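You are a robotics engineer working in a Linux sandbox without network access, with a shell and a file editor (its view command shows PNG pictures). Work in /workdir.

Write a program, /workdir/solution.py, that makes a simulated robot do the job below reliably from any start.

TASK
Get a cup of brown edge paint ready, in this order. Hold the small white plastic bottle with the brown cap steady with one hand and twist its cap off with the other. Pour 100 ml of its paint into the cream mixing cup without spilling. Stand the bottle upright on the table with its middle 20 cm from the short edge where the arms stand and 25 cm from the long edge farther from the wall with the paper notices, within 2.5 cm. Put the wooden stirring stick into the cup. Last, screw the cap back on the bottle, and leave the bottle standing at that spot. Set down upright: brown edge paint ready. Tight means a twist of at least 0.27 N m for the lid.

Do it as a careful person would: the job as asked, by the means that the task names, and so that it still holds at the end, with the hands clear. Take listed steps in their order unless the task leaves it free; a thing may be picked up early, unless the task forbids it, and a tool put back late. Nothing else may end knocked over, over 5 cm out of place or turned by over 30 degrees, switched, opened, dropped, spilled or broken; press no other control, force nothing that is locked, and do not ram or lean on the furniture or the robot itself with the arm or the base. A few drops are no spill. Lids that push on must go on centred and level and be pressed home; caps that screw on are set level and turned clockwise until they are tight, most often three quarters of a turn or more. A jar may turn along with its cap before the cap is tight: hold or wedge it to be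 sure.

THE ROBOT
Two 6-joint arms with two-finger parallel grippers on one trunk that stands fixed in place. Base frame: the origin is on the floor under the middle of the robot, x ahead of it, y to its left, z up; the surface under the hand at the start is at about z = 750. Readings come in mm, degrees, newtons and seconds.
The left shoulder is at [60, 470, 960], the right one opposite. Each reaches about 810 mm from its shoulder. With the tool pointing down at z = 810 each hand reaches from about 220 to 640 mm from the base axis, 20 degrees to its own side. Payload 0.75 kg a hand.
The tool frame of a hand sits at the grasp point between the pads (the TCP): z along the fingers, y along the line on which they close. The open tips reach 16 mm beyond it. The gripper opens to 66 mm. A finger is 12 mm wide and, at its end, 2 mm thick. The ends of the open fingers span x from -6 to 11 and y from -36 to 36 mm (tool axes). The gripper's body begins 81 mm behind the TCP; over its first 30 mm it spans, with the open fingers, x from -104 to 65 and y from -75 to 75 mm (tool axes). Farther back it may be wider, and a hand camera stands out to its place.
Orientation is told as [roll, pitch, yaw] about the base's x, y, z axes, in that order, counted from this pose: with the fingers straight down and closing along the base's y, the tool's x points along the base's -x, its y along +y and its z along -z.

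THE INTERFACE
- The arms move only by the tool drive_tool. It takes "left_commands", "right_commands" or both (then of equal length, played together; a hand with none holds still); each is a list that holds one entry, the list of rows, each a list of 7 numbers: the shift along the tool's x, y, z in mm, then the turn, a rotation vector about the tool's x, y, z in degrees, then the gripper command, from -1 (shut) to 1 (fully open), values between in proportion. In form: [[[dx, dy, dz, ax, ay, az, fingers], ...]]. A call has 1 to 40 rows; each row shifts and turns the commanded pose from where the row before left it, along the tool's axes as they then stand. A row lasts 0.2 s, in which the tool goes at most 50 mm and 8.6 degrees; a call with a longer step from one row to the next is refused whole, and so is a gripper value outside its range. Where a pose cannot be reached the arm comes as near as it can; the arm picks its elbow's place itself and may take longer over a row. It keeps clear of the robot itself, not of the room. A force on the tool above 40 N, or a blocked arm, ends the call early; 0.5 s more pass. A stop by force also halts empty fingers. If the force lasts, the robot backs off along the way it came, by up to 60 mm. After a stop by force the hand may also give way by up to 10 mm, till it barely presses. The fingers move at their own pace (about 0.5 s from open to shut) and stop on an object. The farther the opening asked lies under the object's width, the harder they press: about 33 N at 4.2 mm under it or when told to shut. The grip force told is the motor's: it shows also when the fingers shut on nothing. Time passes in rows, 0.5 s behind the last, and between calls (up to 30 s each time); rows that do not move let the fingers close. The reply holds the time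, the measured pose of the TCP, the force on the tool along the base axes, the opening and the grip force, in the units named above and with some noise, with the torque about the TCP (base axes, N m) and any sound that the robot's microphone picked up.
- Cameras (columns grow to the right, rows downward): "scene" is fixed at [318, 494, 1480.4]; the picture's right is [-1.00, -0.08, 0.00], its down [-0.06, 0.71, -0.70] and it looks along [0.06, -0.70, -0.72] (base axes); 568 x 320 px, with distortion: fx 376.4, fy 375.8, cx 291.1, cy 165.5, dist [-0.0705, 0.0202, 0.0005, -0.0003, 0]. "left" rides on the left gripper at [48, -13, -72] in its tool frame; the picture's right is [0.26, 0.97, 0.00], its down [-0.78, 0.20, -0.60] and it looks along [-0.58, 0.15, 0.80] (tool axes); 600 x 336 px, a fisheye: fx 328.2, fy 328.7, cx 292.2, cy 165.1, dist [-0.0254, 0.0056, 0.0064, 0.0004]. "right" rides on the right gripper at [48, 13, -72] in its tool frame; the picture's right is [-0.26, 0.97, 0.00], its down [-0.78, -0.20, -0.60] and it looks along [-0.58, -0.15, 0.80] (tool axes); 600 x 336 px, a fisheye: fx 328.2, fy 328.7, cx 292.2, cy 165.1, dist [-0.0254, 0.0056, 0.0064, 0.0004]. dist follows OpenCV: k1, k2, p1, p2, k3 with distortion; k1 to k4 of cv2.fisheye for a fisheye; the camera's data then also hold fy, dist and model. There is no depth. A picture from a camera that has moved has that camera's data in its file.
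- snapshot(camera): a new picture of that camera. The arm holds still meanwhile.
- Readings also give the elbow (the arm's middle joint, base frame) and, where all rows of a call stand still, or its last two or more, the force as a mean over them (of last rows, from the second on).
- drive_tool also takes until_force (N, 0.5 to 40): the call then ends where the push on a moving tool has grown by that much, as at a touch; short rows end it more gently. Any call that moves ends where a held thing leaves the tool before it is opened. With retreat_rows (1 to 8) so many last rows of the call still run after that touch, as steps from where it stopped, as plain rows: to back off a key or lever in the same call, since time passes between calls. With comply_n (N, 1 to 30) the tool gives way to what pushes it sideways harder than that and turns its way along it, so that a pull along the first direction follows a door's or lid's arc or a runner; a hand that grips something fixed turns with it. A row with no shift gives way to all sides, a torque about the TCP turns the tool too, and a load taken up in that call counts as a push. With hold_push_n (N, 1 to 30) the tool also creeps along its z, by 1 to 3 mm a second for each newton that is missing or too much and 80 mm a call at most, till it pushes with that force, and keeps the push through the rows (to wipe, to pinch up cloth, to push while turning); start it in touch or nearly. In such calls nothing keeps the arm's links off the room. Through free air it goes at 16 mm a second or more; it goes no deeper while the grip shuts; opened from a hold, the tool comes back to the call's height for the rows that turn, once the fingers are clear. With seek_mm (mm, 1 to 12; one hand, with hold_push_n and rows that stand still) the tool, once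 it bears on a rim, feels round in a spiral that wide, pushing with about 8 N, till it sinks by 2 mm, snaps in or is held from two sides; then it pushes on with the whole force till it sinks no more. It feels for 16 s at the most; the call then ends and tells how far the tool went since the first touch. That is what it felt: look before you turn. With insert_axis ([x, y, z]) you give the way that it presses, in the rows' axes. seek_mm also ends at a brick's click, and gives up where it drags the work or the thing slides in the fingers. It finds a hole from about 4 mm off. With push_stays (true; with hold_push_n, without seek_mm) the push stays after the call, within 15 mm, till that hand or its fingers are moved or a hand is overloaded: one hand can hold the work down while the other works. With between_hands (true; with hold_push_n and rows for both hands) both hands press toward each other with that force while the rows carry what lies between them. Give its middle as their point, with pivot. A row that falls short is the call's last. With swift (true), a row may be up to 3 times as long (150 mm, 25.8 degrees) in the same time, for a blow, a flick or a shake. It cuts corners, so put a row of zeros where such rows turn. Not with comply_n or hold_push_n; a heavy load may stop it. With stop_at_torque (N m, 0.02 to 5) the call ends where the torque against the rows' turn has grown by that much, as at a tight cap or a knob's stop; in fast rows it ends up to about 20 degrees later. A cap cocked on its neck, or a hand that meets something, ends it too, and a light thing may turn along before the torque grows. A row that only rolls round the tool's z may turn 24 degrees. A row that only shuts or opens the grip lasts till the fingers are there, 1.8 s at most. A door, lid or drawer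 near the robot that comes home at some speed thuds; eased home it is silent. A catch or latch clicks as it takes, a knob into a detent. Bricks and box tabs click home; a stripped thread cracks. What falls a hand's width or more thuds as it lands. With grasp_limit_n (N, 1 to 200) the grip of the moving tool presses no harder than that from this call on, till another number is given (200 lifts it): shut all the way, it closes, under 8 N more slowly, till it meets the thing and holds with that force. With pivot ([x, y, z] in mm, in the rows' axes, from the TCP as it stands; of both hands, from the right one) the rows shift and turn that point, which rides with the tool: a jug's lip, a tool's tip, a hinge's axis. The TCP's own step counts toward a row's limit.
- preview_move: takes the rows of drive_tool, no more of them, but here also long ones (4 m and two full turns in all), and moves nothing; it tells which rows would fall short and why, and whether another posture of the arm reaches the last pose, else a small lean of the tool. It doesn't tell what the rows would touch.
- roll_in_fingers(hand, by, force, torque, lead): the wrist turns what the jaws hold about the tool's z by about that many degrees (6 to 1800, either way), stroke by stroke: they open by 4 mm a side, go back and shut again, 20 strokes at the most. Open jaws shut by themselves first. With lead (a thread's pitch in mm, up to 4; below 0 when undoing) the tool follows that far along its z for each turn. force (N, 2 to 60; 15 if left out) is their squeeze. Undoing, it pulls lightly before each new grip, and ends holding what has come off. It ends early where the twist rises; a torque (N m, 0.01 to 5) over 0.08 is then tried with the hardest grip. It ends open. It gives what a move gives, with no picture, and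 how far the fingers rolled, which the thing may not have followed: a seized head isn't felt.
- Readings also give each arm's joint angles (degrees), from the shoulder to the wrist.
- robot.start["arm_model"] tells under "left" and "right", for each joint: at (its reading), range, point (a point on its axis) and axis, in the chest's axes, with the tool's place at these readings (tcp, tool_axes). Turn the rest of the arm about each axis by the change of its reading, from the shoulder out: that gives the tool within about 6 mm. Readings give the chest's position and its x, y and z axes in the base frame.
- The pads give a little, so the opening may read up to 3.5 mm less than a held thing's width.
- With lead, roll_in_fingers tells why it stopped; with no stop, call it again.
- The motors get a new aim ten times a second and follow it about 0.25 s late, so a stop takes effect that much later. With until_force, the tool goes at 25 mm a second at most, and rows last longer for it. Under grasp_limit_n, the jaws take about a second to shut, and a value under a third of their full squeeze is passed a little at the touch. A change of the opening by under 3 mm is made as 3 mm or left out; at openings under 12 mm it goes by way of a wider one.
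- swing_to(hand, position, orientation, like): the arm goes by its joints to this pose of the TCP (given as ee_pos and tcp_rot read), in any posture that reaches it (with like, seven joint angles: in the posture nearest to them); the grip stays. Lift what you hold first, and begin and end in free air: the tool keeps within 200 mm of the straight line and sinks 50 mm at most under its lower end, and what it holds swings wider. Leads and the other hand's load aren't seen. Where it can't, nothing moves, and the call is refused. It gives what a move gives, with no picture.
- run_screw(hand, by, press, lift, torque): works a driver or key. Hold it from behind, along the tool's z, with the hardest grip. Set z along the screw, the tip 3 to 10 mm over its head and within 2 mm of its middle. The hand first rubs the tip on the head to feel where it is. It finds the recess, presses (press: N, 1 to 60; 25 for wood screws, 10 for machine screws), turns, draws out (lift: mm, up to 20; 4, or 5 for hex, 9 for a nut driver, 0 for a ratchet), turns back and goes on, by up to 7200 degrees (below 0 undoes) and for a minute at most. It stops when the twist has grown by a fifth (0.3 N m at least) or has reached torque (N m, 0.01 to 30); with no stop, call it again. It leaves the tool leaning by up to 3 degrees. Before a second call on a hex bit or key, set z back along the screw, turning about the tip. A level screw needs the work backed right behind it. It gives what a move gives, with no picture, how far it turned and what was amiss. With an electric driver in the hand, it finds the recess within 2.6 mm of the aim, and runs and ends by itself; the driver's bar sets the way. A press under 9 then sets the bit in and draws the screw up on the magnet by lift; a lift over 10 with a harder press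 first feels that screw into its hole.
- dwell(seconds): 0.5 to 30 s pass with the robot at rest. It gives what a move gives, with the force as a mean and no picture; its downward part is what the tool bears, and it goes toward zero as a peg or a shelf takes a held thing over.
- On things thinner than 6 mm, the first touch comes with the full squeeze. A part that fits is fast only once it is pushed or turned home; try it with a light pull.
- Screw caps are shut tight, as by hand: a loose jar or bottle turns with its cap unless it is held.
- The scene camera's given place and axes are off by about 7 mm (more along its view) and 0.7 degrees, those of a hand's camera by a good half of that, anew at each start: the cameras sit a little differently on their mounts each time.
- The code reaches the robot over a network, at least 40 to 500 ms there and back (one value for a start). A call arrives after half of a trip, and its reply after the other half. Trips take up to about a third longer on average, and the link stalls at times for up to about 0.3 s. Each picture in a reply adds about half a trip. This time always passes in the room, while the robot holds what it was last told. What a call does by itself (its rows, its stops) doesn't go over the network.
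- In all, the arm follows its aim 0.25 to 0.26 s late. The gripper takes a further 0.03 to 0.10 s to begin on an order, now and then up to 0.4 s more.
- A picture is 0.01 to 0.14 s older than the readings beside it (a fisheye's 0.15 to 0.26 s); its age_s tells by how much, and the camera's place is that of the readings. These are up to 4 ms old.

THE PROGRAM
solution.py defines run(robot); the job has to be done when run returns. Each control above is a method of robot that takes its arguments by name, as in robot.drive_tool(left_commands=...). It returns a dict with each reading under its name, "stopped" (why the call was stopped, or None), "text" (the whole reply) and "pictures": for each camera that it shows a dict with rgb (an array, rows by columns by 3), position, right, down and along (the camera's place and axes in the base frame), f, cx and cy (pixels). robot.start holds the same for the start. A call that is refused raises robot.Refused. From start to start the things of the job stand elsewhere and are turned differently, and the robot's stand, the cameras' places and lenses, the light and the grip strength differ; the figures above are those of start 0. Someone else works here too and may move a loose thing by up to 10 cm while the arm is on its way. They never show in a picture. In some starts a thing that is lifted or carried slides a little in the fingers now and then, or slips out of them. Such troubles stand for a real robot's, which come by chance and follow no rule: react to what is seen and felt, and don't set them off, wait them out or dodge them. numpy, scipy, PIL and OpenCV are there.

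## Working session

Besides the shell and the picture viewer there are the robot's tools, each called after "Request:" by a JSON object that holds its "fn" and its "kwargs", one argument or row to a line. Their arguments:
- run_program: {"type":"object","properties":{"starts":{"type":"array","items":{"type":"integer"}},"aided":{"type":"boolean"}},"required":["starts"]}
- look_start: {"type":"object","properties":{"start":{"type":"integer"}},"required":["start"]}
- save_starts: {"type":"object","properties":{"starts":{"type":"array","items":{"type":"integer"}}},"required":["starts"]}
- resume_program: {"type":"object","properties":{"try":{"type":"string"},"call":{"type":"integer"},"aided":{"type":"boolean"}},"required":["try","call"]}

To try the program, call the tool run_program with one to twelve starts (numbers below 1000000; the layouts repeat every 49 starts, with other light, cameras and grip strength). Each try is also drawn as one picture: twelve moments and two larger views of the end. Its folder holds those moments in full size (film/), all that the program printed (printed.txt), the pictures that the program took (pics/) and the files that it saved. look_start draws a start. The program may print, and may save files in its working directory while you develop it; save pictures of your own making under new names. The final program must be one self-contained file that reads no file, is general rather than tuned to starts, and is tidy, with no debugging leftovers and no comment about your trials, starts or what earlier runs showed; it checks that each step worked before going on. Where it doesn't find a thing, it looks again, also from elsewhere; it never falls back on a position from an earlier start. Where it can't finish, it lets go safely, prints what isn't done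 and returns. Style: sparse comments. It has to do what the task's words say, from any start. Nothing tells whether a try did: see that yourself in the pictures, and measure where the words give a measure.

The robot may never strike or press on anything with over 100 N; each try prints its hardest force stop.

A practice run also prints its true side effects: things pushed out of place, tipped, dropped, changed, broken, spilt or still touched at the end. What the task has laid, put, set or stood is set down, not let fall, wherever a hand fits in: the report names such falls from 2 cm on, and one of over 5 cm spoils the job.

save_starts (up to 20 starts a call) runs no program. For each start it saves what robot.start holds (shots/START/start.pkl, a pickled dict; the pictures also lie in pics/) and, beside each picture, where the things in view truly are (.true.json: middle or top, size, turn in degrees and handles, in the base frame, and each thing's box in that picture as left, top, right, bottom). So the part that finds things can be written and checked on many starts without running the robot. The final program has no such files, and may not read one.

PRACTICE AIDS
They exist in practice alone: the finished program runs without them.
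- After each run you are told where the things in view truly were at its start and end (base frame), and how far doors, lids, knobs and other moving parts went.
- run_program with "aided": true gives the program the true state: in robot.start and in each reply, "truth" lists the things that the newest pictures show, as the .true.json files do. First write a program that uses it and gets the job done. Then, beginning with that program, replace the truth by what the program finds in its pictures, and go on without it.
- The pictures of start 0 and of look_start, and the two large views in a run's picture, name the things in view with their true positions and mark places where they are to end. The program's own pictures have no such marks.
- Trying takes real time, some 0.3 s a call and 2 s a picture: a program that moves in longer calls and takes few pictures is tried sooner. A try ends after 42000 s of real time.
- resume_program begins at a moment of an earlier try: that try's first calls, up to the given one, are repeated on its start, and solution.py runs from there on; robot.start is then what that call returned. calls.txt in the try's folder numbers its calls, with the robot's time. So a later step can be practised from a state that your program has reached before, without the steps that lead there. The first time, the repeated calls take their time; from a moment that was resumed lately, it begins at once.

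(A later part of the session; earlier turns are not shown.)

```bash
cd /workdir; cat dev/job.py
```

```text
class Estimate:
    """A Kalman filter for each arm's joint and camera offsets, the scene camera's error and the places of fixed things."""

    HAND = [1, 0.7, 1.2, 2.3, 2.3, 2.8, 0.4, 0.4, 0.4]
    SIGMA = {"left": HAND, "right": HAND, "scene": [7, 7, 9, 0.7, 0.7, 0.7], "bottle": [300, 300], "cup": [300, 300], "table": [300, 300, 60]}

    def __init__(self):
        ends = itertools.accumulate(map(len, self.SIGMA.values()))
        self.part = {name: slice(end - len(sigma), end) for end, (name, sigma) in zip(ends, self.SIGMA.items())}
        self.P = np.diag(np.concatenate(list(self.SIGMA.values())) ** 2)
        self.x = np.zeros(len(self.P))

    def __getitem__(self, name):
        return self.x[self.part[name]]

    def doubt(self, name):
        return np.diag(np.concatenate([np.multiply(sigma, part == name) for part, sigma in self.SIGMA.items()]) ** 2)

    def loosen(self, name, share):
        self.P = self.P + share**2 * self.doubt(name)

    def update(self, misfit, noise, anew=None):
        """Take in a measurement whose misfit(state) is zero but for noise, unless it is too unlikely."""
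        x, P = self.x, self.P + self.doubt(anew) if anew else self.P
        for _ in range(3):
            r = misfit(x)
            H = np.stack([(misfit(x + 0.01 * e) - r) / 0.01 for e in np.eye(len(x))], 1)
            weight, surprise = np.linalg.inv(H @ P @ H.T + noise), H @ (x - self.x) - r
            gain = P @ H.T @ weight
            x = self.x + gain @ surprise
        self.last = surprise, surprise @ weight @ surprise  #D
        if surprise @ weight @ surprise > 28:
            return False
        keep = np.eye(len(x)) - gain @ H
        self.x, self.P = x, keep @ P @ keep.T + gain @ noise @ gain.T
        return True


class Watch(Room):
    """Finds the things and the table's spot, and keeps their places up to date."""

    HEIGHT = {"bottle": TABLE + BOTTLE, "cup": TABLE + CUP}
    WORK_SPAN = 1000.0

    def __init__(self, robot):
        super().__init__(robot)
        pictures = robot.start["pictures"]
        scene = View(pictures["scene"], "scene")
        self.known, self.scene, self.shifts, self.mistaken = Estimate(), (scene.eye, scene.R), 0, {}
        self.capped, self.cup_home, self.poured, self.tightness, self.faults = True, None, 0.0, 0.0, []
        for arm in self.arms.values():
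            arm.camera = calibrate_mount(pictures[arm.name], arm.p, arm.R, arm.width)

    def camera_pose(self, camera, state):
        error = state[self.known.part[camera]]
        if camera == "scene":
            return self.scene[0] + error[:3], self.scene[1] @ rot(error[3:])
        arm = self.arms[camera]
        p, R = arm.forward(arm.q + error[:6])
        R = R @ rot(error[6:])
        return p + R @ arm.camera[0], arm.camera[1] @ R.T

    def look(self, camera):
        view = View(self.robot.snapshot(camera=camera)["pictures"][camera], camera)
        view.eye, view.R = self.camera_pose(camera, self.known.x)
        for arm in self.arms.values():
            if arm.name == camera:
                hide_hand(view, arm, arm.p, arm.R)
                self.known.loosen(camera, 0.03)
            else:
                view.hide_balls(arm.balls()[:-len(arm.load) if arm.holds == "bottle" else None])
        return view

    def learn(self, view, name, misfit, noise):
        """Take in a sighting with its misfit(eye, turn, place) and set the view right; gives the turn that took, or None."""
        def under(state):
            eye, R = self.camera_pose(view.camera, state)
            return misfit(eye, R.T @ view.R, state[self.known.part[name]])

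        taken = self.known.update(under, noise)
        note("learn", view.camera, name, taken, self.known.last[0].round(1), round(self.known.last[1], 1))  #D
        if not taken:
            if not self.known.update(under, noise, anew=name):
                return None
            self.shifts += 1
        for arm in self.arms.values():
            arm.offset = self.known[arm.name][:6].copy()
            arm.p, arm.R = arm.fk(arm.q)
        before = view.R
        view.eye, view.R = self.camera_pose(view.camera, self.known.x)
        return view.R.T @ before

    def learn_round(self, view, name, found):
        """Take in a sighting of the standing bottle or cup; gives it as seen from the corrected view."""
        ray = found.place - view.eye
        noise = found.spread + np.diag([*[0.8 + 0.002 * norm(ray)] * 3, *[0.6 if view.fisheye else 3] * 2]) ** 2
        noise[:3, :3] += np.outer(ray, ray) * 0.012**2

        def misfit(eye, turn, place):
            return np.r_[eye + turn @ ray - [*place, self.HEIGHT[name]], np.degrees(np.array(across(UP)) @ turn @ found.axis)]

        turn = self.learn(view, name, misfit, noise)
        if turn is None:
            return None
        if name == "cup" or self.cup is not None:
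            self.cup = np.r_[self.known["cup"], self.HEIGHT["cup"]]
        if name == "bottle":
            self.mouth = np.r_[self.known["bottle"], self.HEIGHT["bottle"]]
        return found._replace(place=view.eye + turn @ ray, axis=turn @ found.axis)

    def learn_corner(self, view, found):
        rays = corner_points(found.x) - view.eye

        def misfit(eye, turn, table):
            turned = rays @ turn.T
            corner, long, short = eye + turned * (TABLE - eye[2]) / turned[:, 2:]
            return np.r_[corner[:2] - table[:2], bearing(long - corner) - table[2], bearing(short - corner) + 90 - table[2]]

        self.learn(view, "table", misfit, found.spread + np.diag([*[0.8 + 0.003 * norm(rays[0])] * 2, 0.3, 0.3]) ** 2)

    def own_view(self, arm):
        """A new picture of the hand's camera, in the tool frame."""
        view = View(self.robot.snapshot(camera=arm.name)["pictures"][arm.name], arm.name)
        view.eye, view.R = arm.camera
        return view

    def field(self, arm):
        """What the hand's camera has in sight, in the tool frame."""
        view = View(self.robot.start["pictures"][arm.name], arm.name)
        view.eye, view.R = arm.camera
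        hide_hand(view, arm, np.zeros(3), np.eye(3))
        return view

    def bottle_slid(self):
        """Measure how the bottle lies in the left hand, and tell whether that has changed."""
        arm, view = self.left, self.own_view(self.left)
        if arm.width < 40:
            raise Stuck("the bottle has slipped out of the hand")
        x = find_slide(view, lambda x: held_bottle_outline(Lathe(*slid(x, arm.mouth, arm.up), view.eye)))
        note("bottle in hand", *find_slide.last, arm.mouth)  #D
        if x is None or norm(x) < 5.5:
            return False
        arm.mouth, arm.up = slid(x, arm.mouth, arm.up)
        arm.load = bottle_balls(arm.mouth, arm.up)
        return True

    def peer(self, arm, poses, points, unlike=()):
        """Look from the one of those poses that shows most of the points and is turned well away from those in unlike."""
        field, other, choices = self.field(arm), arm.other.balls(), []
        if self.mouth is not None:
            other = np.vstack([other, bottle_balls(self.mouth, UP)])
        for p, R in poses:
            seen = field.sees((points - p) @ R) & in_sight(p + R @ field.eye, points, other)
            likeness = sum(max(0, np.trace(R.T @ used) - 1) for used in unlike)
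            choices.append((80 - 80 * seen.mean() + 25 * likeness, [(p, R)], None))
        self.travel(arm, self.plan(arm, choices, "look", need=25, want=50)[0][0])
        return self.look(arm.name)

    def scan(self, shows, arm):
        """Whether shows(view) holds for the scene camera, or else for the hand's camera at one place or another."""
        if shows(self.look("scene")):
            return True
        found = False
        for place in ((420, -60), (350, 80), (560, 60), (560, -140), (340, -200)):
            with contextlib.suppress(Stuck):
                target = np.array([*place, TABLE + 50])
                poses = self.viewpoints(arm, target, (300, 360), (60, 75), range(0, 360, 30))
                found = found or bool(shows(self.peer(arm, poses, grid(target, [120, 120, 0], 40))))
        self.park(arm)
        return found

    def places(self, view, name, near, reach):
        """Where in the arms' common field the thing's top may seem to be, given how little is known of a hand camera's tilt."""
        tilt = math.sqrt(np.diag(self.known.P)[self.known.part[view.camera]][4])
        places = grid([*near[:2], self.HEIGHT[name]], [reach, reach, 12 * tilt * view.fisheye], [5, 5, 8])
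        away = lambda point: np.linalg.norm((places - point)[:, :2], axis=1)
        good = np.maximum(away(self.left.shoulder), away(self.right.shoulder)) < self.WORK_SPAN
        return places[good & (away(self.mistaken[name]) > 45) if name in self.mistaken else good]

    def spot_bottle(self, view, near=(475, -30), reach=340):
        found = find_bottle(view, self.places(view, "bottle", near, reach), 5, self.capped)
        return found and self.learn_round(view, "bottle", found)

    def spot_cup(self, view, near=(475, -30), reach=340, share=0.5):
        places = self.places(view, "cup", near, reach)
        if "bottle" not in (self.left.holds, self.right.holds):
            view.hide_balls(bottle_balls(self.mouth, UP))
            places = places[np.linalg.norm((places - self.mouth)[:, :2], axis=1) > 58]
        found = find_cup(view, places, 5)
        return found and found.share > share and self.learn_round(view, "cup", found)

    def hide_things(self, view):
        view.hide_balls(bottle_balls(self.mouth, UP))
        view.hide_balls(chain(self.cup - 15 * UP, self.cup - 65 * UP, [36, 33, 30]))

    def spot_stick(self, view, near=(450, -30), reach=380):
        self.hide_things(view)
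        found = find_stick(view, near, reach, lambda P: self.on_table(P, 0, 600))
        self.stick = self.stick if found is None else found
        return found is not None

    def spot_cap(self, view, near=(450, -80), reach=340):
        self.hide_things(view)
        places = grid([*near[:2], TABLE + 8], [reach, reach, 4 * view.fisheye], 3)
        found = find_cap(view, places[self.on_table(places, 0, 600)], 3)
        note("cap", view.camera, found and (found.place, np.degrees(found.axis[:2]), found.share))  #D
        self.cap = found.place if found else self.cap
        return bool(found)

    def seek(self, name, arm):
        if not self.scan(getattr(self, "spot_" + name), arm):
            raise Stuck(f"the {name} is not to be found")

    def cup_moved(self, view=None):
        """Whether the view shows that the cup was shifted, or None if it does not show the cup."""
        before = self.cup
        return norm(self.cup - before) > 8 if self.spot_cup(view or self.look("scene"), self.cup, 130, 0.65) else None

    def sight_bottle(self, arm, reach):
        """Measure the standing bottle from close by."""
        view = self.look(arm.name)
        for half, high, step in ((min(reach, 10), 4, 2), (min(reach, 36), 9, 3), (reach, 5, 5))[:1 + (reach > 10) + (reach > 36)]:
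            found = find_bottle(view, grid(self.mouth, [half, half, high], step), step, self.capped)
            if found and (found.share > 0.65 or half == reach):
                break
        found = found and self.learn_round(view, "bottle", found)
        if found:
            self.mouth = found.place
            note("sight", arm.name, self.mouth, np.degrees(found[1][:2]), round(found.share, 2), "tool", (found[0] - arm.p) @ arm.R, "dq", arm.offset.round(1))  #D
        return bool(found)

    def calibrate(self, arm):
        """Look at bottle and cup from several sides, which tells how far the arm's readings are off."""
        used, sightings = [], {"bottle": 0, "cup": 0}
        while sum(sightings.values()) < 7 and len(used) < 6:
            points = np.vstack([grid(self.mouth - 60 * UP, [32, 32, 80], [32, 32, 80]), grid(self.cup - 40 * UP, [35, 35, 45], [35, 35, 45])])
            poses = self.viewpoints(arm, points.mean(0), (250, 330), (30, 42, 54), range(0, 360, 30), ((0, -0.17),))
            view = self.peer(arm, poses, points, used)
            used.append(arm.R)
            sightings["bottle"] += bool(self.spot_bottle(view, self.mouth, 60))
            sightings["cup"] += bool(self.spot_cup(view, self.cup, 60, 0.65))
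            for name, place in (("bottle", self.mouth), ("cup", self.cup)):
                if len(used) == 3 and not sightings[name]:
                    self.mistaken[name] = place
                    raise Stuck(f"the {name} is not where it seemed to be")
        note("dq", len(used), arm.offset.round(1), np.sqrt(np.diag(self.known.P))[self.known.part[arm.name]][:6].round(1))  #D

    def find_table(self):
        for guess in ((230, 130), (240, -10), (330, 230)):
            corner, heading = np.array([*guess, TABLE]), 0
            for distance in (330, 210, 210):
                # From over the table, the shelf below it stays out of sight.
                poses = self.viewpoints(self.left, corner + rz(heading) @ [25, -35, 0], [distance], [89], [0], ((0, -0.17), (0, 0.1)))
                view = self.peer(self.left, poses, corner_outline([*corner[:2], heading, heading])[0])
                hide_platform(view)
                heading, place, _ = find_corner(view, corner, 200, 5.0, np.arange(-60, 61, 1.5))
                found = fit(view, corner_outline, [*place[:2], heading, heading], [10, 10, 3, 3], (10, 6, 3, 2), floor=6.0)
                note("corner", found.x, found.met[:40].sum(), found.met[40:].sum())  #D
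                if found.met.reshape(2, -1).sum(1).min() < 10:
                    break
                if distance < 300 and norm(found.x[:2] - corner[:2]) < 25:
                    return self.learn_corner(view, found)
                corner, heading = np.array([*found.x[:2], TABLE]), found.x[2:].mean()
        raise Stuck("the table's corner is not to be found")

    def bottle_put(self, mouth):
        self.mouth, self.known["bottle"][:] = mouth, mouth[:2]
        self.known.loosen("bottle", 0.01)

    def survey(self):
        for _ in range(3):
            self.known, self.shifts, self.cup = Estimate(), 0, None
            try:
                self.seek("bottle", self.right)
                self.seek("cup", self.left)
            finally:
                self.mistaken = {}
            self.park(self.right)
            self.calibrate(self.left)
            self.find_table()
            self.park(self.left)
            self.calibrate(self.right)
            self.park(self.right)
            view = self.look("scene")
            self.spot_bottle(view, self.mouth, 130)
            self.spot_cup(view, self.cup, 130, 0.65)
            note("survey", self.mouth, self.cup, self.known["table"], self.spot(), self.shifts)  #D
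            # A thing that was shifted meanwhile may have been taken for an error of the arm.
            if not self.shifts:
                break
        self.cup_home = self.cup

    def table(self):
        return np.r_[self.known["table"][:2], TABLE], rz(self.known["table"][2])

    def on_table(self, P, margin, width):
        corner, R = self.table()
        u, v = np.moveaxis((P - corner) @ R, -1, 0)[:2]
        return (u > margin) & (v < -margin) & (v > -width)

    def spot(self):
        corner, R = self.table()
        return corner + R @ [200, -250, BOTTLE]


def hide_hand(view, arm, p, R, but_cap=False):
    for side in (1, -1):
        view.hide_hull((FINGER + [0, arm.width / 2, 0]) * [1, side, 1] @ R.T + p)
    if arm.holds == "cap" and not but_cap:
        lathe = Lathe(p + R @ arm.load[0, :3], R[:, 2], view.eye)
        view.hide_hull(np.vstack([lathe.arc(17.5, h, 0, 2 * np.pi, 20)[0] for h in (-8.5, 8.5)]))
```

```bash
cd /workdir; cat dev/steps.py | head -330
```

```text
GRASP, PITCHES, CAP_DEPTH, STICK_GRIP = 72.0, (9, 14), 7.0, 57.0
DOSE, POUR_SPAN, TWIST, WRIST_SPRING, HOOK, OFF_CENTRE = 100.0, 760.0, 0.43, 0.19, 11.0, 2.5
TILTS = np.array([0, 15, 30, 45, 55, 62, 70, 78, 86, 94, 102, 114.0])
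HELD_ML = np.array([[40, 52, 60, 68, 72, 76, 80, 84, 88, 92, 96, 100, 104, 114], [320, 285, 260, 238, 223, 200, 166, 127, 89, 55, 28, 14, 6, -14.0]])


def withdrawn(R, length):
    """The way back from a grip on the bottle, along which the hand's camera keeps it in sight."""
    if R[2, 2] < -0.5:
        return length * unit(UP - 3 * R[:, 2] * [1, 1, 0])
    return max(0, 0.5 * length - 15) * UP - length * unit(R[:, 2] * [1, 1, 0])


class Job(Watch):
    def side_grasps(self, mouth, pitches):
        """Level grips of the left hand on the bottle; pitches holds a cost for each pitch of the hand."""
        for off, pitch in itertools.product(range(-80, 81, 3), pitches):
            R = aim(bearing(mouth - self.left.shoulder) + off, pitch)
            yield 0.1 * abs(off) + pitches[pitch], [(mouth - GRASP * UP + withdrawn(R, back), R) for back in (85, 48, 20, -5)], R

    def grasp_cost(self, mouth, pitches=PITCHES):
        grasps = self.side_grasps(mouth, dict(zip(pitches, pitches)))
        best = self.rank(self.left, grasps, need=6, bent=-1, width=66, load=NOTHING, touching=("bottle", "arm"))
        return best[0] if best else 200

    def cap_grasps(self, cap, leans, wrist=None):
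        arm = self.right
        for lean in leans:
            for heading in bearing(cap - arm.shoulder) + (np.arange(-30, 31, 15) if lean else np.arange(0, 360, 4)):
                R = aim(heading, 90 - lean)
                poses = [(cap - CAP_DEPTH * R[:, 2] + withdrawn(R, back), R) for back in (70, 30, 0)]
                q = arm.ik(*poses[-1], np.array([0, 0, 0, 0, 90, 0]))
                if q is not None:
                    yield lean + (0 if wrist is None else 3 * abs(q[5] - wrist)), poses, R

    def under_right(self, mouth, margin=0):
        return self.right.span(mouth) < 556 - margin

    def free_places(self, near):
        """Places on the table that are clear of the other things and of the bottle's spot, the nearest first."""
        places = grid([*near[:2], TABLE], [240, 240, 0], 12)
        away = lambda point: np.linalg.norm((places - point)[:, :2], axis=1)
        good = self.on_table(places, 60, 330) & (away(self.cup) > 105) & (away(self.spot()) > 40)
        if self.handle is None and "stick" not in (self.left.holds, self.right.holds) and self.scan(self.spot_stick, self.right):
            good &= np.all([away(point) > 45 for point in stick_outline(self.stick)[0]], 0)
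        if self.cap is not None:
            good &= away(self.cap) > 70
        order = np.argsort(away(near) + np.maximum(0, 160 - away(self.cup)))
        return places[order[good[order]]]

    def work_spot(self):
        """The nearest free place for the bottle's mouth that suits both hands."""
        for place in self.free_places(self.mouth) + BOTTLE * UP:
            if self.under_right(place, 16) and self.left.span(place) < 735 and self.grasp_cost(place) < 42:
                return place
        raise Stuck("there is no free place for the bottle")

    def close_on_bottle(self, arm, widths):
        arm.relax()
        arm.grip(0)
        note("closed", arm.name, arm.width)  #D
        if not widths[0] < arm.width < widths[1]:
            arm.grip(66)
            return False
        arm.mouth, arm.up = (self.mouth - arm.p) @ arm.R, UP @ arm.R
        arm.holds, arm.load = "bottle", bottle_balls(arm.mouth, arm.up)
        self.bottle_put(self.mouth)
        return True

    def find_again(self, name, arm):
        self.park(arm)
        self.seek(name, arm)

    def take_bottle(self):
        arm = self.left
        arm.grip(66)
        for _ in range(6):
            aimed = self.mouth.copy()
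            # The hand's pitch on the bottle stays till that stands at its spot, so it has to suit the spot, too.
            pitches = {pitch: self.grasp_cost(self.spot(), [pitch]) for pitch in PITCHES}
            path, R = self.plan(arm, self.side_grasps(aimed, pitches), "the bottle", need=4, bent=-1, touching=("bottle",))
            self.travel(arm, path[0])
            if not self.sight_bottle(arm, 130):
                self.find_again("bottle", arm)
                continue
            if self.cup_moved() or norm((self.mouth - aimed)[:2]) > 15:
                continue
            for back, reach in ((48, 10), (24, 10), (-2, 0)):
                self.check(arm, arm.go(self.mouth - GRASP * UP + withdrawn(R, back), R, speed=10, settle=1.0))
                if reach and not self.sight_bottle(arm, reach):
                    break
            else:
                if self.close_on_bottle(arm, (46, 58)):
                    return
            self.back_off(arm)
        raise Stuck("the bottle could not be gripped")

    def back_off(self, arm, length=85):
        p, R = arm.fk(arm.goal)
        poses = [(p + withdrawn(R, back), R) for back in np.linspace(0, length, 7)]
        path = next((path for n in (7, 6, 5, 4) for path in arm.traces(poses[:n], arm.goal)), None)
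        self.check(arm, arm.follow(path, speed=12) if path else "out of reach")

    def reach_cap(self, leans, wrist=None):
        """Bring the open right hand round the cap."""
        arm = self.right
        for _ in range(6):
            aimed = self.mouth.copy()
            path, R = self.plan(arm, self.cap_grasps(self.mouth + CAP_SEAT * UP, leans, wrist), "the cap", touching=("bottle", "arm"))
            self.travel(arm, path[0])
            if not self.sight_bottle(arm, 130):
                self.find_again("bottle", arm)
                continue
            if norm((self.mouth - aimed)[:2]) > 15:
                continue
            for back, enough in ((35, 0.7), (0, 0.7), (0, 0.7), (0, 0.9), (0, 1.3), (0, 1.7), (0, 2.0)):
                target = self.mouth + CAP_SEAT * UP - CAP_DEPTH * R[:, 2] + withdrawn(R, back)
                if norm((target - arm.p) * [1, 1, 0.5]) < enough:
                    break
                self.check(arm, arm.go(target, R, speed=8, settle=1.0 if back else 0.6))
                arm.relax()
                if not self.sight_bottle(arm, 10):
                    break
            if norm(self.mouth + CAP_SEAT * UP - CAP_DEPTH * R[:, 2] - arm.p) < 2.5:
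                return
            self.back_off(arm, 50)
        raise Stuck("the cap could not be reached")

    def upright(self, arm):
        R = arm.fk(arm.goal)[1]
        return between(R @ arm.up, UP) @ R

    def carries(self, arm, end, turn):
        """Poses that take the bottle upright to end, past the cup or over it."""
        p, R = arm.fk(arm.goal)
        start, R = p + R @ arm.mouth, self.upright(arm)
        for lift in (34, 126):
            z = max(TABLE + BOTTLE + lift, min(start[2], end[2]))
            n = int(max(norm(end - start) / 25, abs(turn) / 8)) + 2
            places = [(*start[:2], z)], np.linspace((*start[:2], z), (*end[:2], z), n)[1:], np.linspace((*end[:2], z), end, 4)[1:]
            turns = [0, *np.linspace(0, turn, n)[1:], turn, turn, turn]
            yield lift / 5, [(place - rz(a) @ R @ arm.mouth, rz(a) @ R) for place, a in zip(np.vstack(places), turns)]

    def carry(self, arm, place):
        """Stand the held bottle with its mouth at place, and keep hold of it."""
        def choices():
            for turn in range(-100, 101, 4):
                R = rz(turn) @ self.upright(arm)
                poses = [(place - R @ arm.mouth + withdrawn(R, back), R) for back in (-4, 45, 85)]
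                away = self.rank(arm, [(0, poses, None)], need=4, width=66, load=NOTHING, touching=("arm", "bottle"))
                for cost, poses in self.carries(arm, place + 15 * UP, turn) if away else ():
                    yield cost + 0.05 * abs(turn) + away[0], poses, None

        path, _ = self.plan(arm, choices(), "carry the bottle", need=5, start=arm.goal, touching=("table",))
        self.check(arm, arm.follow(path[:-1], speed=18, turn=4))
        if arm is self.left:
            self.bottle_slid()
        R = self.upright(arm)
        self.check(arm, arm.go(place + 15 * UP - R @ arm.mouth, R, speed=10, turn=4, settle=1.5))
        if not self.press_down(arm, 20, 40):
            raise Stuck("the bottle does not come to rest on the table")
        self.bottle_put(arm.p + arm.R @ arm.mouth)

    def press_down(self, arm, first, most):
        """Lower the hand till it falls short of its command, and tell whether it did."""
        p = arm.fk(arm.goal)[0]
        for depth in range(first, most + 1, 3):
            self.check(arm, arm.go(p - depth * UP, least=0, speed=4, free=False))
            note("down", depth, (arm.p - p).round(1), arm.force.round())  #D
            if arm.p[2] > p[2] - depth + 3.5:
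                arm.relax()
                return True
        return False

    def let_go(self, arm):
        arm.relax()
        arm.grip(66, rows=2)
        arm.holds, arm.load = None, NOTHING
        self.back_off(arm, 85 if arm is self.left else 50)

    def carry_by_cap(self, place):
        arm = self.right
        self.reach_cap((0, 15, 30, 45))
        if not self.close_on_bottle(arm, (28, 36)):
            raise Stuck("the bottle could not be taken by its cap")
        self.carry(arm, place)
        self.let_go(arm)
        self.sight_bottle(arm, 36)
        self.park(arm)

    def hindrance(self, cup, span=math.inf):
        """How much a cup at that place would hinder the left hand: at the bottle's spot, or by standing beyond its span."""
        self.cup, actual = cup, self.cup
        cost = self.grasp_cost(self.spot()) if norm((cup - self.spot())[:2]) > 75 and self.left.span(cup) < span else 200
        self.cup = actual
        return cost

    def cup_shifts(self, arm, span):
        """Ways to take the cup by its rim and set it a little aside."""
        things = np.vstack([self.mouth, *stick_outline(self.stick)[0]])
        for shift in (length * rz(azimuth)[:, 0] for length in (35, 90) for azimuth in range(0, 360, 30)):
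            way = np.linspace(self.cup, self.cup + shift, 4)[1:]
            gaps = np.linalg.norm((way[:, None] - things)[..., :2], axis=-1).min(0)
            if gaps[0] < 75 or gaps[1:].min() < 38 or not self.on_table(way[-1], 45, 330):
                continue
            cost = self.hindrance(way[-1], span) + norm(shift) + 0.5 * max(0, self.left.span(way[-1]) - 720)
            for lean, off, side in itertools.product((15, 30, 45), (-30, 0, 30), (1, -1)) if cost < 200 else ():
                R = aim(bearing(self.cup - arm.shoulder) + off, 90 - lean)
                out = side * R[:, 1]
                p = self.cup + 33.3 * out - 12 * UP - 8 * R[:, 2]
                places = p + withdrawn(R, 120) - 20 * out, p + 42 * UP, p, p + 7 * UP, p + shift + 7 * UP, p + shift, p + shift + 50 * UP
                yield cost + 0.3 * abs(lean - 30), [(place, R) for place in places], shift

    def shift_cup(self, arm, path, shift):
        arm.grip(66)
        self.travel(arm, path[0])
        if self.cup_moved(self.look(arm.name)):
            return
        arm.grip(26)
        for q in path[1:3]:
            self.check(arm, arm.go(*arm.fk(q), speed=10, settle=1.5))
        arm.relax()
        level = arm.p[2]
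        try:
            arm.grip(0, grasp_limit_n=20)
            self.look(arm.name)  #D
            self.check(arm, arm.follow(path[3:5], speed=5))
            self.check(arm, arm.go([*arm.fk(path[5])[0][:2], level], speed=3, settle=1.5))
            self.look(arm.name)  #D
        finally:
            arm.relax()
            arm.grip(26, rows=3, grasp_limit_n=200)
        self.check(arm, arm.go(*arm.fk(path[6]), speed=8))
        arm.grip(66)
        self.cup = self.cup + shift
        self.known.loosen("cup", 1)

    def make_room(self, span=POUR_SPAN):
        """Shift the cup, by less than 5 cm if that will do, where it bars the way to the bottle's spot or stands too far to pour into."""
        for _ in range(4):
            if self.hindrance(self.cup, span) < (64 if norm(self.cup - self.cup_home) < 15 else 150):
                return
            if self.left.holds and self.right.holds:
                self.lay_cap_aside()
            arms = [arm for arm in self.arms.values() if not arm.holds]
            self.seek("stick", arms[0])
            plans = [(self.rank(arm, self.cup_shifts(arm, span), width=26, touching=("cup",)), arm) for arm in arms]
            best, arm = min(plans, key=lambda plan: plan[0][0] if plan[0] else math.inf)
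            if not best:
                return
            note("cup shift", arm.name, round(best[0]), self.cup, best[2])  #D
            self.shift_cup(arm, *best[1:])
            self.find_again("cup", arm)

    def hold_bottle(self):
        """End with the left hand holding the bottle on the table, where the right hand can stand over it."""
        arm, place = self.left, None
        if not arm.holds:
            if self.capped and self.grasp_cost(self.mouth) > 48:
                self.carry_by_cap(self.work_spot())
            place = None if self.under_right(self.mouth) else self.work_spot()
            self.take_bottle()
        if not self.under_right(self.mouth) or self.bottle_lifted():
            self.carry(arm, self.work_spot() if place is None else place)

    def bottle_lifted(self):
        return norm(self.left.p + self.left.R @ self.left.mouth - self.mouth) > 15

    def roll(self, angle, step=8.0, **options):
        """Turn the right hand about its own axis, clockwise from above."""
        arm, rows = self.right, math.ceil(abs(angle) / step)
        arm.goal = arm.goal + [0, 0, 0, 0, 0, angle]
        return arm.play(arm.cmd + np.outer(np.arange(1, rows + 1) / rows, [0, 0, 0, 0, 0, angle]), **options)

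    def shift_grip(self, angle):
        arm = self.right
        arm.relax()
        arm.grip(50, rows=2)
        self.check(arm, self.roll(angle))
        arm.grip(0)

    def pull_cap(self):
        """Lift the cap, unless the bottle follows it."""
        arm, p, level = self.right, self.right.p, self.left.p[2]
        for lift in (10, 18, 26):
            stopped = arm.go(p + lift * UP, speed=4, free=False)
            note("pulled", arm.p - p, self.left.p[2] - level)  #D
            if stopped or self.left.p[2] > level + 2.5:
                break
            if arm.p[2] > p[2] + 11 and arm.width > 28:
                arm.holds, self.capped = "cap", False
                return True
        arm.go(p, speed=4, free=False)
        return False

    def unscrew(self):
        arm = self.right
        for _ in range(4):
            note("cap width", arm.width)  #D
            if not 28 < arm.width < 36:
                raise Stuck("the cap is not between the fingers")
            stopped = self.roll(-166 - arm.goal[5])
            arm.relax()
            if not stopped and self.pull_cap():
                return
            self.shift_grip(160 - arm.goal[5])
        raise Stuck("the cap does not come off")

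    def uncap(self):
        arm = self.right
        self.hold_bottle()
        if self.capped:
            self.reach_cap((0,), 160)
            arm.grip(0)
            arm.holds, arm.up, arm.load = "thread", UP @ arm.R, np.array([[*(self.mouth + CAP_SEAT * UP - arm.p) @ arm.R, 19]])
            self.unscrew()
            self.back_off(arm, 40)
            if not self.sight_bottle(arm, 10):
                raise Stuck("the bottle does not look open")

    def pour_pose(self, R, tilt, high):
        """The left hand's pose with the bottle, upright at R, tilted to the hand's left and its lip so high over the cup."""
        ahead = unit(R[:, 2] * [1, 1, 0])
        out, turn = np.cross(UP, ahead), rot(-tilt * ahead)
        lip = self.cup + np.interp(tilt, [0, 30, 45, 55, 70], [-85, -55, -32, -12, 2]) * out - 6 * ahead + high * UP
        return lip - 13 * turn @ out - turn @ R @ self.left.mouth, turn @ R

    def pour_heights(self, R):
```

```bash
cd /workdir; cat dev/steps.py | sed -n 330,520p; grep -n "held_cap" -A32 dev/shapes.py | sed -n 1,90p
```

```text
    def pour_heights(self, R):
        """For each tilt, the lowest height of the lip at which bottle and hand stay clear of the cup."""
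        balls, heights = np.vstack([hand_balls(self.left.width, 1), self.left.load]), []
        for tilt in TILTS:
            high, margin = np.interp(tilt, [0, 60, 90], [90, 40, 16]), np.interp(tilt, [45, 62], [15, 9])
            while post_gap(placed(balls, *self.pour_pose(R, tilt, high)), self.cup, 35) < margin:
                high += 2
            heights.append(high)
        return np.maximum.accumulate(heights[::-1])[::-1]

    def plan_pour(self):
        """The way to the cup, the pose for pouring, and a posture from which the right hand sees the paint rise."""
        left, right = self.left, self.right
        level, ways, mask = self.upright(left), [], self.field(right)
        heights = self.pour_heights(level)
        for turn in range(-100, 101, 5):
            R = rz(turn) @ level
            poses = [self.pour_pose(R, *at) for at in zip(TILTS, heights)]
            carries = [(*carry, None) for carry in self.carries(left, poses[0][0] + R @ left.mouth, turn)]
            carry = self.rank(left, carries, start=left.goal, touching=("arm", "table"))
            pour = carry and self.rank(left, [(0.05 * abs(turn), poses, None)], start=carry[1][-1], touching=("arm", "table", "cup"))
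            if pour:
                ways.append((carry[0] + pour[0], carry[1], pour[1], R))
        for _, carry, pour, R in sorted(ways, key=lambda way: way[0])[::3]:
            sweep = np.vstack([left.balls(q) for q in carry[::3] + pour[::2]])
            watch = self.rank(right, self.pour_views(mask, pour[-4]), need=18, other=sweep)
            if watch:
                note("pour way", heights.round(), round(_), round(watch[0]), round(self.last_gap), watch[2], pour[-4].round(), watch[1][0].round())  #D
                return carry, R, watch[1][0]
        raise Stuck("there is no way to pour and watch")

    def pour_views(self, mask, q):
        left, right = self.left, self.right
        (p, R), balls = left.fk(q), left.balls(q)
        for azimuth, (distance, rise) in itertools.product(range(165, 360, 15), ((210, 59), (250, 59), (300, 58), (340, 52), (400, 50))):
            eye = self.cup + distance * rz(azimuth) @ ry(-rise)[:, 0]
            cup = Lathe(self.cup, UP, eye)
            line, rim = cup.arc(30, -47, 1.9, 4.4, 15)[0], cup_outline(cup)[0][::3]
            neck = bottle_outline(Lathe(p + R @ left.mouth, R @ left.up, eye), False)[0][:50:3]
            P = np.vstack([line, rim, neck])
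            clear = np.r_[in_sight(eye, P[:-len(neck)], balls), in_sight(eye, neck, balls[:-len(left.load)])]
            weight = np.r_[np.full(len(line), 5), np.full(len(rim) + len(neck), 2)]
            if clear[:len(line)].sum() < 11:
                continue
            for at, turned in self.viewpoints(right, self.cup, [distance], [rise], [azimuth], ((-0.33, -0.3), (-0.6, -0.3))):
                seen = clear & mask.sees((P - at) @ turned)
                yield weight @ ~seen + 0.15 * (distance - 210), [(at, turned)], (azimuth, distance, int(weight @ ~seen))

    def watch(self, rim):
        """From the right hand: the cup, the bottle's mouth if it shows, and the millilitres in the cup if they do."""
        left, view = self.left, self.look("right")
        mouth, axis = rim[0] + left.p + left.R @ left.mouth - self.cup, between(UP, rim[1]) @ left.R @ left.up
        found = find_bottle(view, grid(mouth, [18, 18, 9], 3), 3, False, axis)
        if found and found.share > 0.6:
            # The height is better known from the arm than from the apparent size.
            ray = found[0] - view.eye
            mouth, axis = found[0] + 0.6 * ray * (mouth[2] - found[0][2]) / ray[2], found[1]
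        else:
            found = None
        view.hide_balls(bottle_balls(mouth, axis) + [0, 0, 0, 1])
        x, _, share, _ = fit(view, lambda x: cup_outline(Lathe(x[:3], lean(rim[1], x[3:]), view.eye)), [*rim[0], 0, 0], [3, 3, 1, 0.3, 0.3], (4, 2, 2))
        level = paint_level(view, x[:3], lean(rim[1], x[3:])) if share > 0.55 else None
        note("watch", view.rgb.shape[0] * 0, (x[:3] - rim[0]).round(1), round(share, 2), found and found.share, np.array(paint_level.last))  #D
        return found and between(rim[1], UP) @ (mouth - x[:3]), level and millilitres(level)

    def bring_to_cup(self):
        """Place the right hand to watch the cup, and carry the bottle next to it."""
        self.cup_moved()
        for _ in range(4):
            if self.left.span(self.cup) > POUR_SPAN + 5 - 15 * self.setbacks:
                self.make_room(POUR_SPAN - 15 * self.setbacks)
            carry, R, q = self.plan_pour()
            self.travel(self.right, q)
            self.right.relax()
            view, aimed = self.look("right"), self.cup
            view.hide_balls(self.left.balls())
            rim = self.spot_cup(view, self.cup, 130)
            note("rim", rim and (rim[0], np.degrees(rim[1][:2]), self.cup, rim.share))  #D
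            if not rim:
                self.find_again("cup", self.right)
            elif norm(self.cup - aimed) < 10:
                self.check(self.left, self.left.follow(carry, speed=16, turn=4))
                self.bottle_slid()
                return R, rim
        raise Stuck("the cup does not stay in sight")

    def tilt_to(self, R, tilt, **how):
        arm, heights = self.left, self.pour_heights(R)
        now = math.degrees(math.acos(min(1, (arm.fk(arm.goal)[1] @ arm.up)[2])))
        poses = [self.pour_pose(R, t, np.interp(t, TILTS, heights)) for t in np.linspace(now, tilt, int(abs(tilt - now) / 5) + 2)[1:]]
        path = next(arm.traces(poses, arm.goal), None)
        self.check(arm, arm.follow(path, **how) if path else "out of reach")

    def approach_cup(self, R, rim):
        """Tilt the bottle till its lip is over the cup, short of pouring; gives the tilt and the millilitres in the cup."""
        arm = self.left
        for tilt in (30, 45, 52):
            self.tilt_to(R, tilt, speed=12, turn=4)
            if self.bottle_slid():
                self.tilt_to(R, tilt, speed=8, turn=4)
            arm.settle(2.0)
            offset, poured = self.watch(rim)
            if offset is not None:
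                note("cup from lip", arm.p + arm.R @ arm.mouth - offset - self.cup)  #D
                self.cup = arm.p + arm.R @ arm.mouth - offset
        if poured is None:
            raise Stuck("the inside of the cup is not in sight")
        return tilt, poured

    def dose(self, R, rim, tilt, poured):
        """Tilt on as the paint rises, till nearly enough has run; gives the tilt and the millilitres last seen."""
        arm, blind = self.left, 0
        history = [(arm.reply["clock"], poured)]
        while True:
            earlier = history[max(0, len(history) - 3)]
            flow = (poured - earlier[1]) / max(history[-1][0] - earlier[0], 1)
            note("pour", arm.reply["clock"], round(tilt, 1), round(poured, 1), round(flow, 1))  #D
            if poured + 0.7 * flow + 2 >= DOSE or blind > 1 or (tilt >= TILTS[-1] and flow < 0.2) or len(history) > 150:
                return tilt, poured
            # The paint is thick: what it has yet to give at this tilt is some seconds' flow.
            more = np.clip(0.45 * (DOSE - poured - 2.5 * flow), 2, 11)
            tilt = min(tilt + 3, np.interp(more - np.interp(tilt, *HELD_ML), -HELD_ML[1], HELD_ML[0]))
            self.tilt_to(R, tilt, speed=12, turn=4)
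            offset, seen = self.watch(rim)
            if offset is not None:
                self.cup[:2] += 0.4 * np.clip(arm.p + arm.R @ arm.mouth - offset - self.cup, -6, 6)[:2]
            blind = blind + 1 if seen is None else 0
            poured = max(poured - 2, seen or 0)
            history.append((arm.reply["clock"], poured))

    def pour(self):
        if not self.left.holds:
            self.take_bottle()
        R, rim = self.bring_to_cup()
        try:
            tilt, poured = self.approach_cup(R, rim)
            for _ in range(4):
                tilt, poured = self.dose(R, rim, tilt, poured)
                self.tilt_to(R, max(tilt - 22, 50), speed=25, turn=8)
                self.left.call("dwell", seconds=3)
                seen = [ml for ml in (self.watch(rim)[1] for _ in range(3)) if ml is not None]
                note("poured", seen)  #D
                if not seen:
                    raise Stuck("the paint in the cup is not in sight")
                poured = np.median(seen)
                if poured > DOSE - 4 or tilt >= TILTS[-1]:
                    break
                tilt -= 3
                self.tilt_to(R, tilt, speed=12, turn=4)
        finally:
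            self.tilt_to(R, 0, speed=14, turn=4)
        self.poured = poured
        self.bottle_slid()
        if abs(poured - DOSE) > 10:
            self.faults.append(f"the cup holds about {poured:.0f} ml instead of {DOSE:.0f}")

    def off_spot(self):
        return norm((self.mouth - self.spot())[:2])

    def set_down(self, place):
        """Stand the bottle at place with the left hand, let go and see where it stands."""
        arm = self.left
        if norm((self.mouth - place)[:2]) > 9 or self.bottle_lifted():
            self.carry(arm, place)
        else:
            self.press_down(arm, 6, 30)
        self.let_go(arm)
        if not self.sight_bottle(arm, 36):
            self.find_again("bottle", arm)
        note("spot", place, self.mouth)  #D

    def stand_bottle(self):
        self.park(self.right)
        self.cup_moved()
        if self.hindrance(self.cup) > 150:
            if self.left.holds:
                self.set_down(self.work_spot())
            self.make_room(math.inf)
        for allowed in (13, 13, 16, 20):
            if not self.left.holds:
                if self.off_spot() < allowed:
                    return
                self.take_bottle()
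            self.set_down(self.spot())
        raise Stuck("the bottle does not stay at its spot")
204:def held_cap_outline(lathe):
205-    """The rim of the cap's top, then its silhouette."""
206-    top = lathe.arc(16.1, 7.8, -np.pi, np.pi, 40)
207-    if lathe.sight[1] < 18:
208-        return join(top, top)
209-    return join(top, lathe.far_arc(16.1, 7.8, 20), lathe.walls(16.5, -8, 16.5, 7, 2), lathe.near_arc(16.4, -8, 16, DARK_IN, 0.9))
210-
211-
212:def find_held_cap(view):
213-    """The cap as a hand's camera sees it between the fingers, in the tool frame, or None."""
214-    red = cv2.GaussianBlur(np.log((view.rgb[..., 0] + 12) / (view.rgb[..., 1:].mean(-1) + 12)), (0, 0), 1.5)
215-    red = np.clip((red - np.median(red)) / 0.12, 0, 1)
216-    grain = view.grain(1.5)
217-
218-    def scores(places, axis, sight=None):
219:        P, T, inner, _ = held_cap_outline(Lathe(places, axis, view.eye, sight))
220-        uv = view.project(P[..., 40:, :])
221-        normal = unit(view.project((P + 0.1 * T)[..., 40:, :]) - uv)[..., ::-1] * [1, -1]
222-        normal *= np.sign(((view.project(places)[..., None, :] - uv) * normal).sum(-1, keepdims=True))
223-        step = np.mean([view.sample(uv + t * normal, red) - view.sample(uv - t * normal, red) for t in (2.5, 6)], (0, -1))
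224-        return step + agreement(view, grain, P, T)
225-
226-    places, starts, best = grid([0, 0, 7], [12, 0, 10], 1.0), [], None
227-    for turn in range(-54, 46, 3):
228-        score = scores(places, ry(turn) @ -UP)
229-        starts.append((score.max(), *places[score.argmax()], turn, 0))
230-    for _, *x in sorted(starts)[-4:]:
231-        sight = Lathe(x[:3], ry(x[3]) @ -UP, view.eye).sight
232:        x, _, share, spread = fit(view, lambda x: held_cap_outline(Lathe(x[:3], ry(x[3]) @ rx(x[4]) @ -UP, view.eye, sight)), x, [2, 1, 2, 3, 1.5], (3, 2))
233-        score = scores(x[:3], ry(x[3]) @ rx(x[4]) @ -UP, sight)
234-        if not best or score > best[0]:
235-            best = score, Sighting(x[:3], ry(x[3]) @ -UP, share, spread)
236:    find_held_cap.score = best[0]  #D
237-    return best[1] if best[0] > 0.6 else None
238-
239-
240-def plan_view(view, centre, half, step, z):
241-    """The picture laid flat at height z, with rows along y and columns along x, and which of it is in sight."""
242-    x, y = np.meshgrid(*[np.arange(c - half, c + half + 0.1, step) for c in centre[:2]])
243-    P = np.stack([x, y, np.full(x.shape, z)], -1)
244-    return P, view.sample(view.project(P)), view.sees(P)
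245-
246-
247-def find_stick(view, centre, half, allowed):
248-    """The stick's middle and heading, as x, y and degrees, or None."""
249-    P, rgb, seen = plan_view(view, centre, half, 2.0, TABLE + 3)
250-    allowed = allowed(P)
251-    seen &= allowed
252-    warm = np.log((rgb[..., 0] + 15) / (rgb[..., 2] + 15))
253-    ground = cv2.medianBlur(np.clip(128 + 100 * warm, 0, 255).astype(np.uint8), 25) / 100.0 - 1.28
254-    warm = (np.clip(warm - ground, 0, 0.3) * seen * (rgb[..., 1] > 0.55 * rgb[..., 0])).astype(np.float32)
255-    u, v = np.meshgrid(*[np.arange(-50, 51) * 2.0] * 2)
256-    candidates = []
257-    for heading in range(0, 180, 4):
258-        a, b = np.abs(np.tensordot(rz(heading)[:2, :2].T, [u, v], 1))
259-        core, around = (a < 74) & (b < 5.5), (a < 98) & (b < 20) & ((a > 79) | (b > 11))
260-        score = cv2.filter2D(warm, -1, (core / core.sum() - 1.5 * around / around.sum()).astype(np.float32)) * allowed
261-        candidates.append((score.max(), *P.reshape(-1, 3)[score.argmax(), :2], heading))
262-    score, *x = max(candidates)
263-    x = fit(view, stick_outline, x, [6, 6, 3], (5 if view.fisheye else 2, 3)).x
264-    found = fit(view, stick_outline, x + stick_shift(view, x, centre), [6, 6, 3], (3, 2))
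265-    find_stick.share = score, found.share  #D
266-    return found.x if score > 0.05 and found.share > 0.3 else None
267-
268-
```

```bash
cd /workdir; ls runs/046_start24536 runs/046_start24536/pics | head -100; sed -n 205,240p runs/046_start24536/calls.txt | cut -c1-400; cat runs/046_start24536/printed.txt | cut -c1-300; cat dev/q24.py; cat dev/build.sh; cat dev/wrap.py
```

```text
runs/046_start24536:
calls.txt
film
film.png
pics
printed.txt
solution.py

runs/046_start24536/pics:
000_left.json
000_left.png
000_right.json
000_right.png
000_scene.json
000_scene.png
001_scene.json
001_scene.png
002_scene.json
002_scene.png
006_left.json
006_left.png
008_left.json
008_left.png
011_left.json
011_left.png
016_left.json
016_left.png
022_left.json
022_left.png
024_left.json
024_left.png
029_right.json
029_right.png
032_right.json
032_right.png
035_right.json
035_right.png
038_right.json
038_right.png
041_scene.json
041_scene.png
048_left.json
048_left.png
049_scene.json
049_scene.png
057_left.json
057_left.png
065_left.json
065_left.png
077_right.json
077_right.png
088_right.json
088_right.png
096_right.json
096_right.png
104_right.json
104_right.png
114_right.json
114_right.png
123_right.json
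123_right.png
124_scene.json
124_scene.png
129_right.json
129_right.png
131_left.json
131_left.png
133_left.json
133_left.png
139_right.json
139_right.png
141_left.json
141_left.png
145_right.json
145_right.png
148_left.json
148_left.png
151_right.json
151_right.png
153_right.json
153_right.png
155_right.json
155_right.png
157_right.json
157_right.png
159_right.json
159_right.png
162_right.json
162_right.png
164_right.json
164_right.png
166_right.json
166_right.png
168_right.json
168_right.png
170_right.json
170_right.png
172_right.json
172_right.png
174_right.json
205 259.8 s drive_tool
206 259.9 s snapshot
207 261.3 s drive_tool
208 266.5 s drive_tool
209 268.9 s drive_tool
210 269.8 s drive_tool
211 270.6 s drive_tool
212 271.4 s drive_tool
213 272.2 s drive_tool
214 274.0 s drive_tool
215 274.8 s drive_tool
216 277.6 s drive_tool
217 278.4 s swing_to
218 279.2 s drive_tool
219 280.0 s drive_tool
220 280.9 s drive_tool
221 282.1 s drive_tool
222 283.0 s drive_tool
223 283.8 s drive_tool
224 284.7 s drive_tool
225 285.5 s drive_tool
226 286.4 s drive_tool
227 287.2 s drive_tool
228 288.1 s drive_tool
229 288.9 s drive_tool
230 289.9 s drive_tool
231 290.7 s drive_tool
232 291.6 s drive_tool
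233 292.4 s drive_tool
put_stick_in: the left hand was stopped: a pose was out of reach
put_stick_in: it found no way there; nothing moved
put_stick_in: it found no way there; nothing moved
put_stick_in: it found no way there; nothing moved
give_up: it found no way there; nothing moved
give_up: it found no way there; nothing moved
give_up: it found no way there; nothing moved
give_up: it found no way there; nothing moved
Not done: put the stick into the cup
Not done: screw the cap back on
Not done: leave the bottle at its spot
exec(open('/workdir/dev/q14.py').read().split("if __name__")[0])
d=rundir(sys.argv[1]); cam=mount(d); ims=[]
class A: width=32; holds='cap'
exec('def hide_hand'+open('/workdir/dev/job.py').read().split('def hide_hand')[1])
for i in sys.argv[2:]:
    v=own(d,i,cam); hide_hand(v,A,np.zeros(3),np.eye(3),True)
    f=find_held_cap(v)
    print(i,f and (f.place,round(math.degrees(math.asin(-f.axis[0])),1),round(f.share,2)),round(find_held_cap.score,2))
    P=np.zeros((1,3))
    if f:
        l=Lathe(f.place,f.axis,v.eye); P=np.vstack([l.arc(16.1,7.8,-np.pi,np.pi,46)[0],l.arc(16.4,-8,-1,1,26)[0]])
    v.rgb=np.clip(v.rgb*1.8,0,255)
    ims.append(zoom(v,v.project(P),c=v.project(np.array([0,0,4.])),half=85,k=2.6,txt=str(i)))
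mos(ims,4)
cd /workdir; cat dev/{motion,body,vision,shapes,plan,job,steps,finish,wrap}.py > solution.py
[ -n "$1" ] && sed -i "s/^RESUME=None/RESUME=('$1','$2','${3:-$2}')/" solution.py
python -c "import ast;ast.parse(open('solution.py').read())"


import pickle,glob,traceback,time
np.set_printoptions(precision=2,suppress=True,linewidth=200)
RESUME=None
class Log:
    def __init__(s,robot,n=0):
        s.r=robot; s.Refused=robot.Refused; s.start=robot.start; s.n=n; s.log={}; s.clock=0; s.truth={}; s.keep('start',{},robot.start)
    def keep(s,name,k,o):
        s.log[s.n]=(name,k,{**o,'pictures':{c:{a:b for a,b in p.items() if a!='rgb'} for c,p in o.get('pictures',{}).items()}})
        s.clock=o.get('clock',s.clock)
        for t in o.get('truth',[]): s.truth[t['name']]=t
    def __getattr__(s,name):
        def g(**k):
            s.n+=1; o=getattr(s.r,name)(**k); s.keep(name,k,o)
            if o.get('stopped'): note('STOPPED',name,o['stopped'])
            if o.get('sound'): note('SOUND',o['sound'])
            if name=='snapshot' and o.get('truth'):
                NOTES.append('      '+k['camera']+' truth '+' '.join(f"{t['name'].split()[-1]}{[round(v) for v in t['centre']]}/{round(t.get('tilt',0))}" for t in o['truth'] if t['name'] in('brown paint bottle','lid','mixing cup','stirring stick')))
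            return o
        return g
NOTES=[]; LOG=None; MARKS={}
def note(*a): NOTES.append(f'#{LOG.n} {LOG.clock:.0f}s '+' '.join(str(round(float(x),2)) if isinstance(x,(float,np.floating)) else str(x) for x in a).replace('array',''))
def state(j): return pickle.dumps(({k:(v.__dict__ if k=='known' else v) for k,v in j.__dict__.items() if k not in('robot','left','right','arms')},[{k:v for k,v in a.__dict__.items() if k not in('robot','other','reply')} for a in(j.left,j.right)],LOG.n))
_init,_attempt,_run=Job.__init__,Job.attempt,run
def init(job,robot):
    if not RESUME: return _init(job,robot)
    d,arms,LOG.n=pickle.loads(pickle.load(open(f'/workdir/runs/{RESUME[0]}/marks.pkl','rb'))[RESUME[1]])
    job.cap=None; job.__dict__.update(d); job.known=Estimate(); job.known.__dict__.update(d['known']); job.robot=LOG; job.left,job.right=Arm.__new__(Arm),Arm.__new__(Arm); job.arms=dict(left=job.left,right=job.right)
    for a,o,s in zip((job.left,job.right),(job.right,job.left),arms): a.__dict__.update(s); a.robot=LOG; a.other=o; a.reply={'clock':0,'stopped':None}
    pics=pickle.load(open(f'/workdir/runs/{RESUME[0]}/log.pkl','rb'))[0][2]['pictures']
    LOG.start={**robot.start,'pictures':{c:{**p,'rgb':np.zeros((320,568,3) if c=='scene' else (336,600,3),np.uint8)} for c,p in pics.items()}}
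def attempt(job,step):
    name=step.__name__
    if RESUME and not MARKS and name!=RESUME[-1]: return True
    MARKS[name]=state(job); note('=====',name); print(name,LOG.n,end='; ')
    return _attempt(job,step)
Job.__init__,Job.attempt=init,attempt
def run(robot):
    global LOG
    LOG=Log(robot); t0=time.process_time()
    try: _run(LOG)
    finally:
        note('cpu',time.process_time()-t0)
        pickle.dump(LOG.log,open('log.pkl','wb')); pickle.dump(MARKS,open('marks.pkl','wb')); open('notes.txt','w').write('\n'.join(NOTES)+'\n')
```

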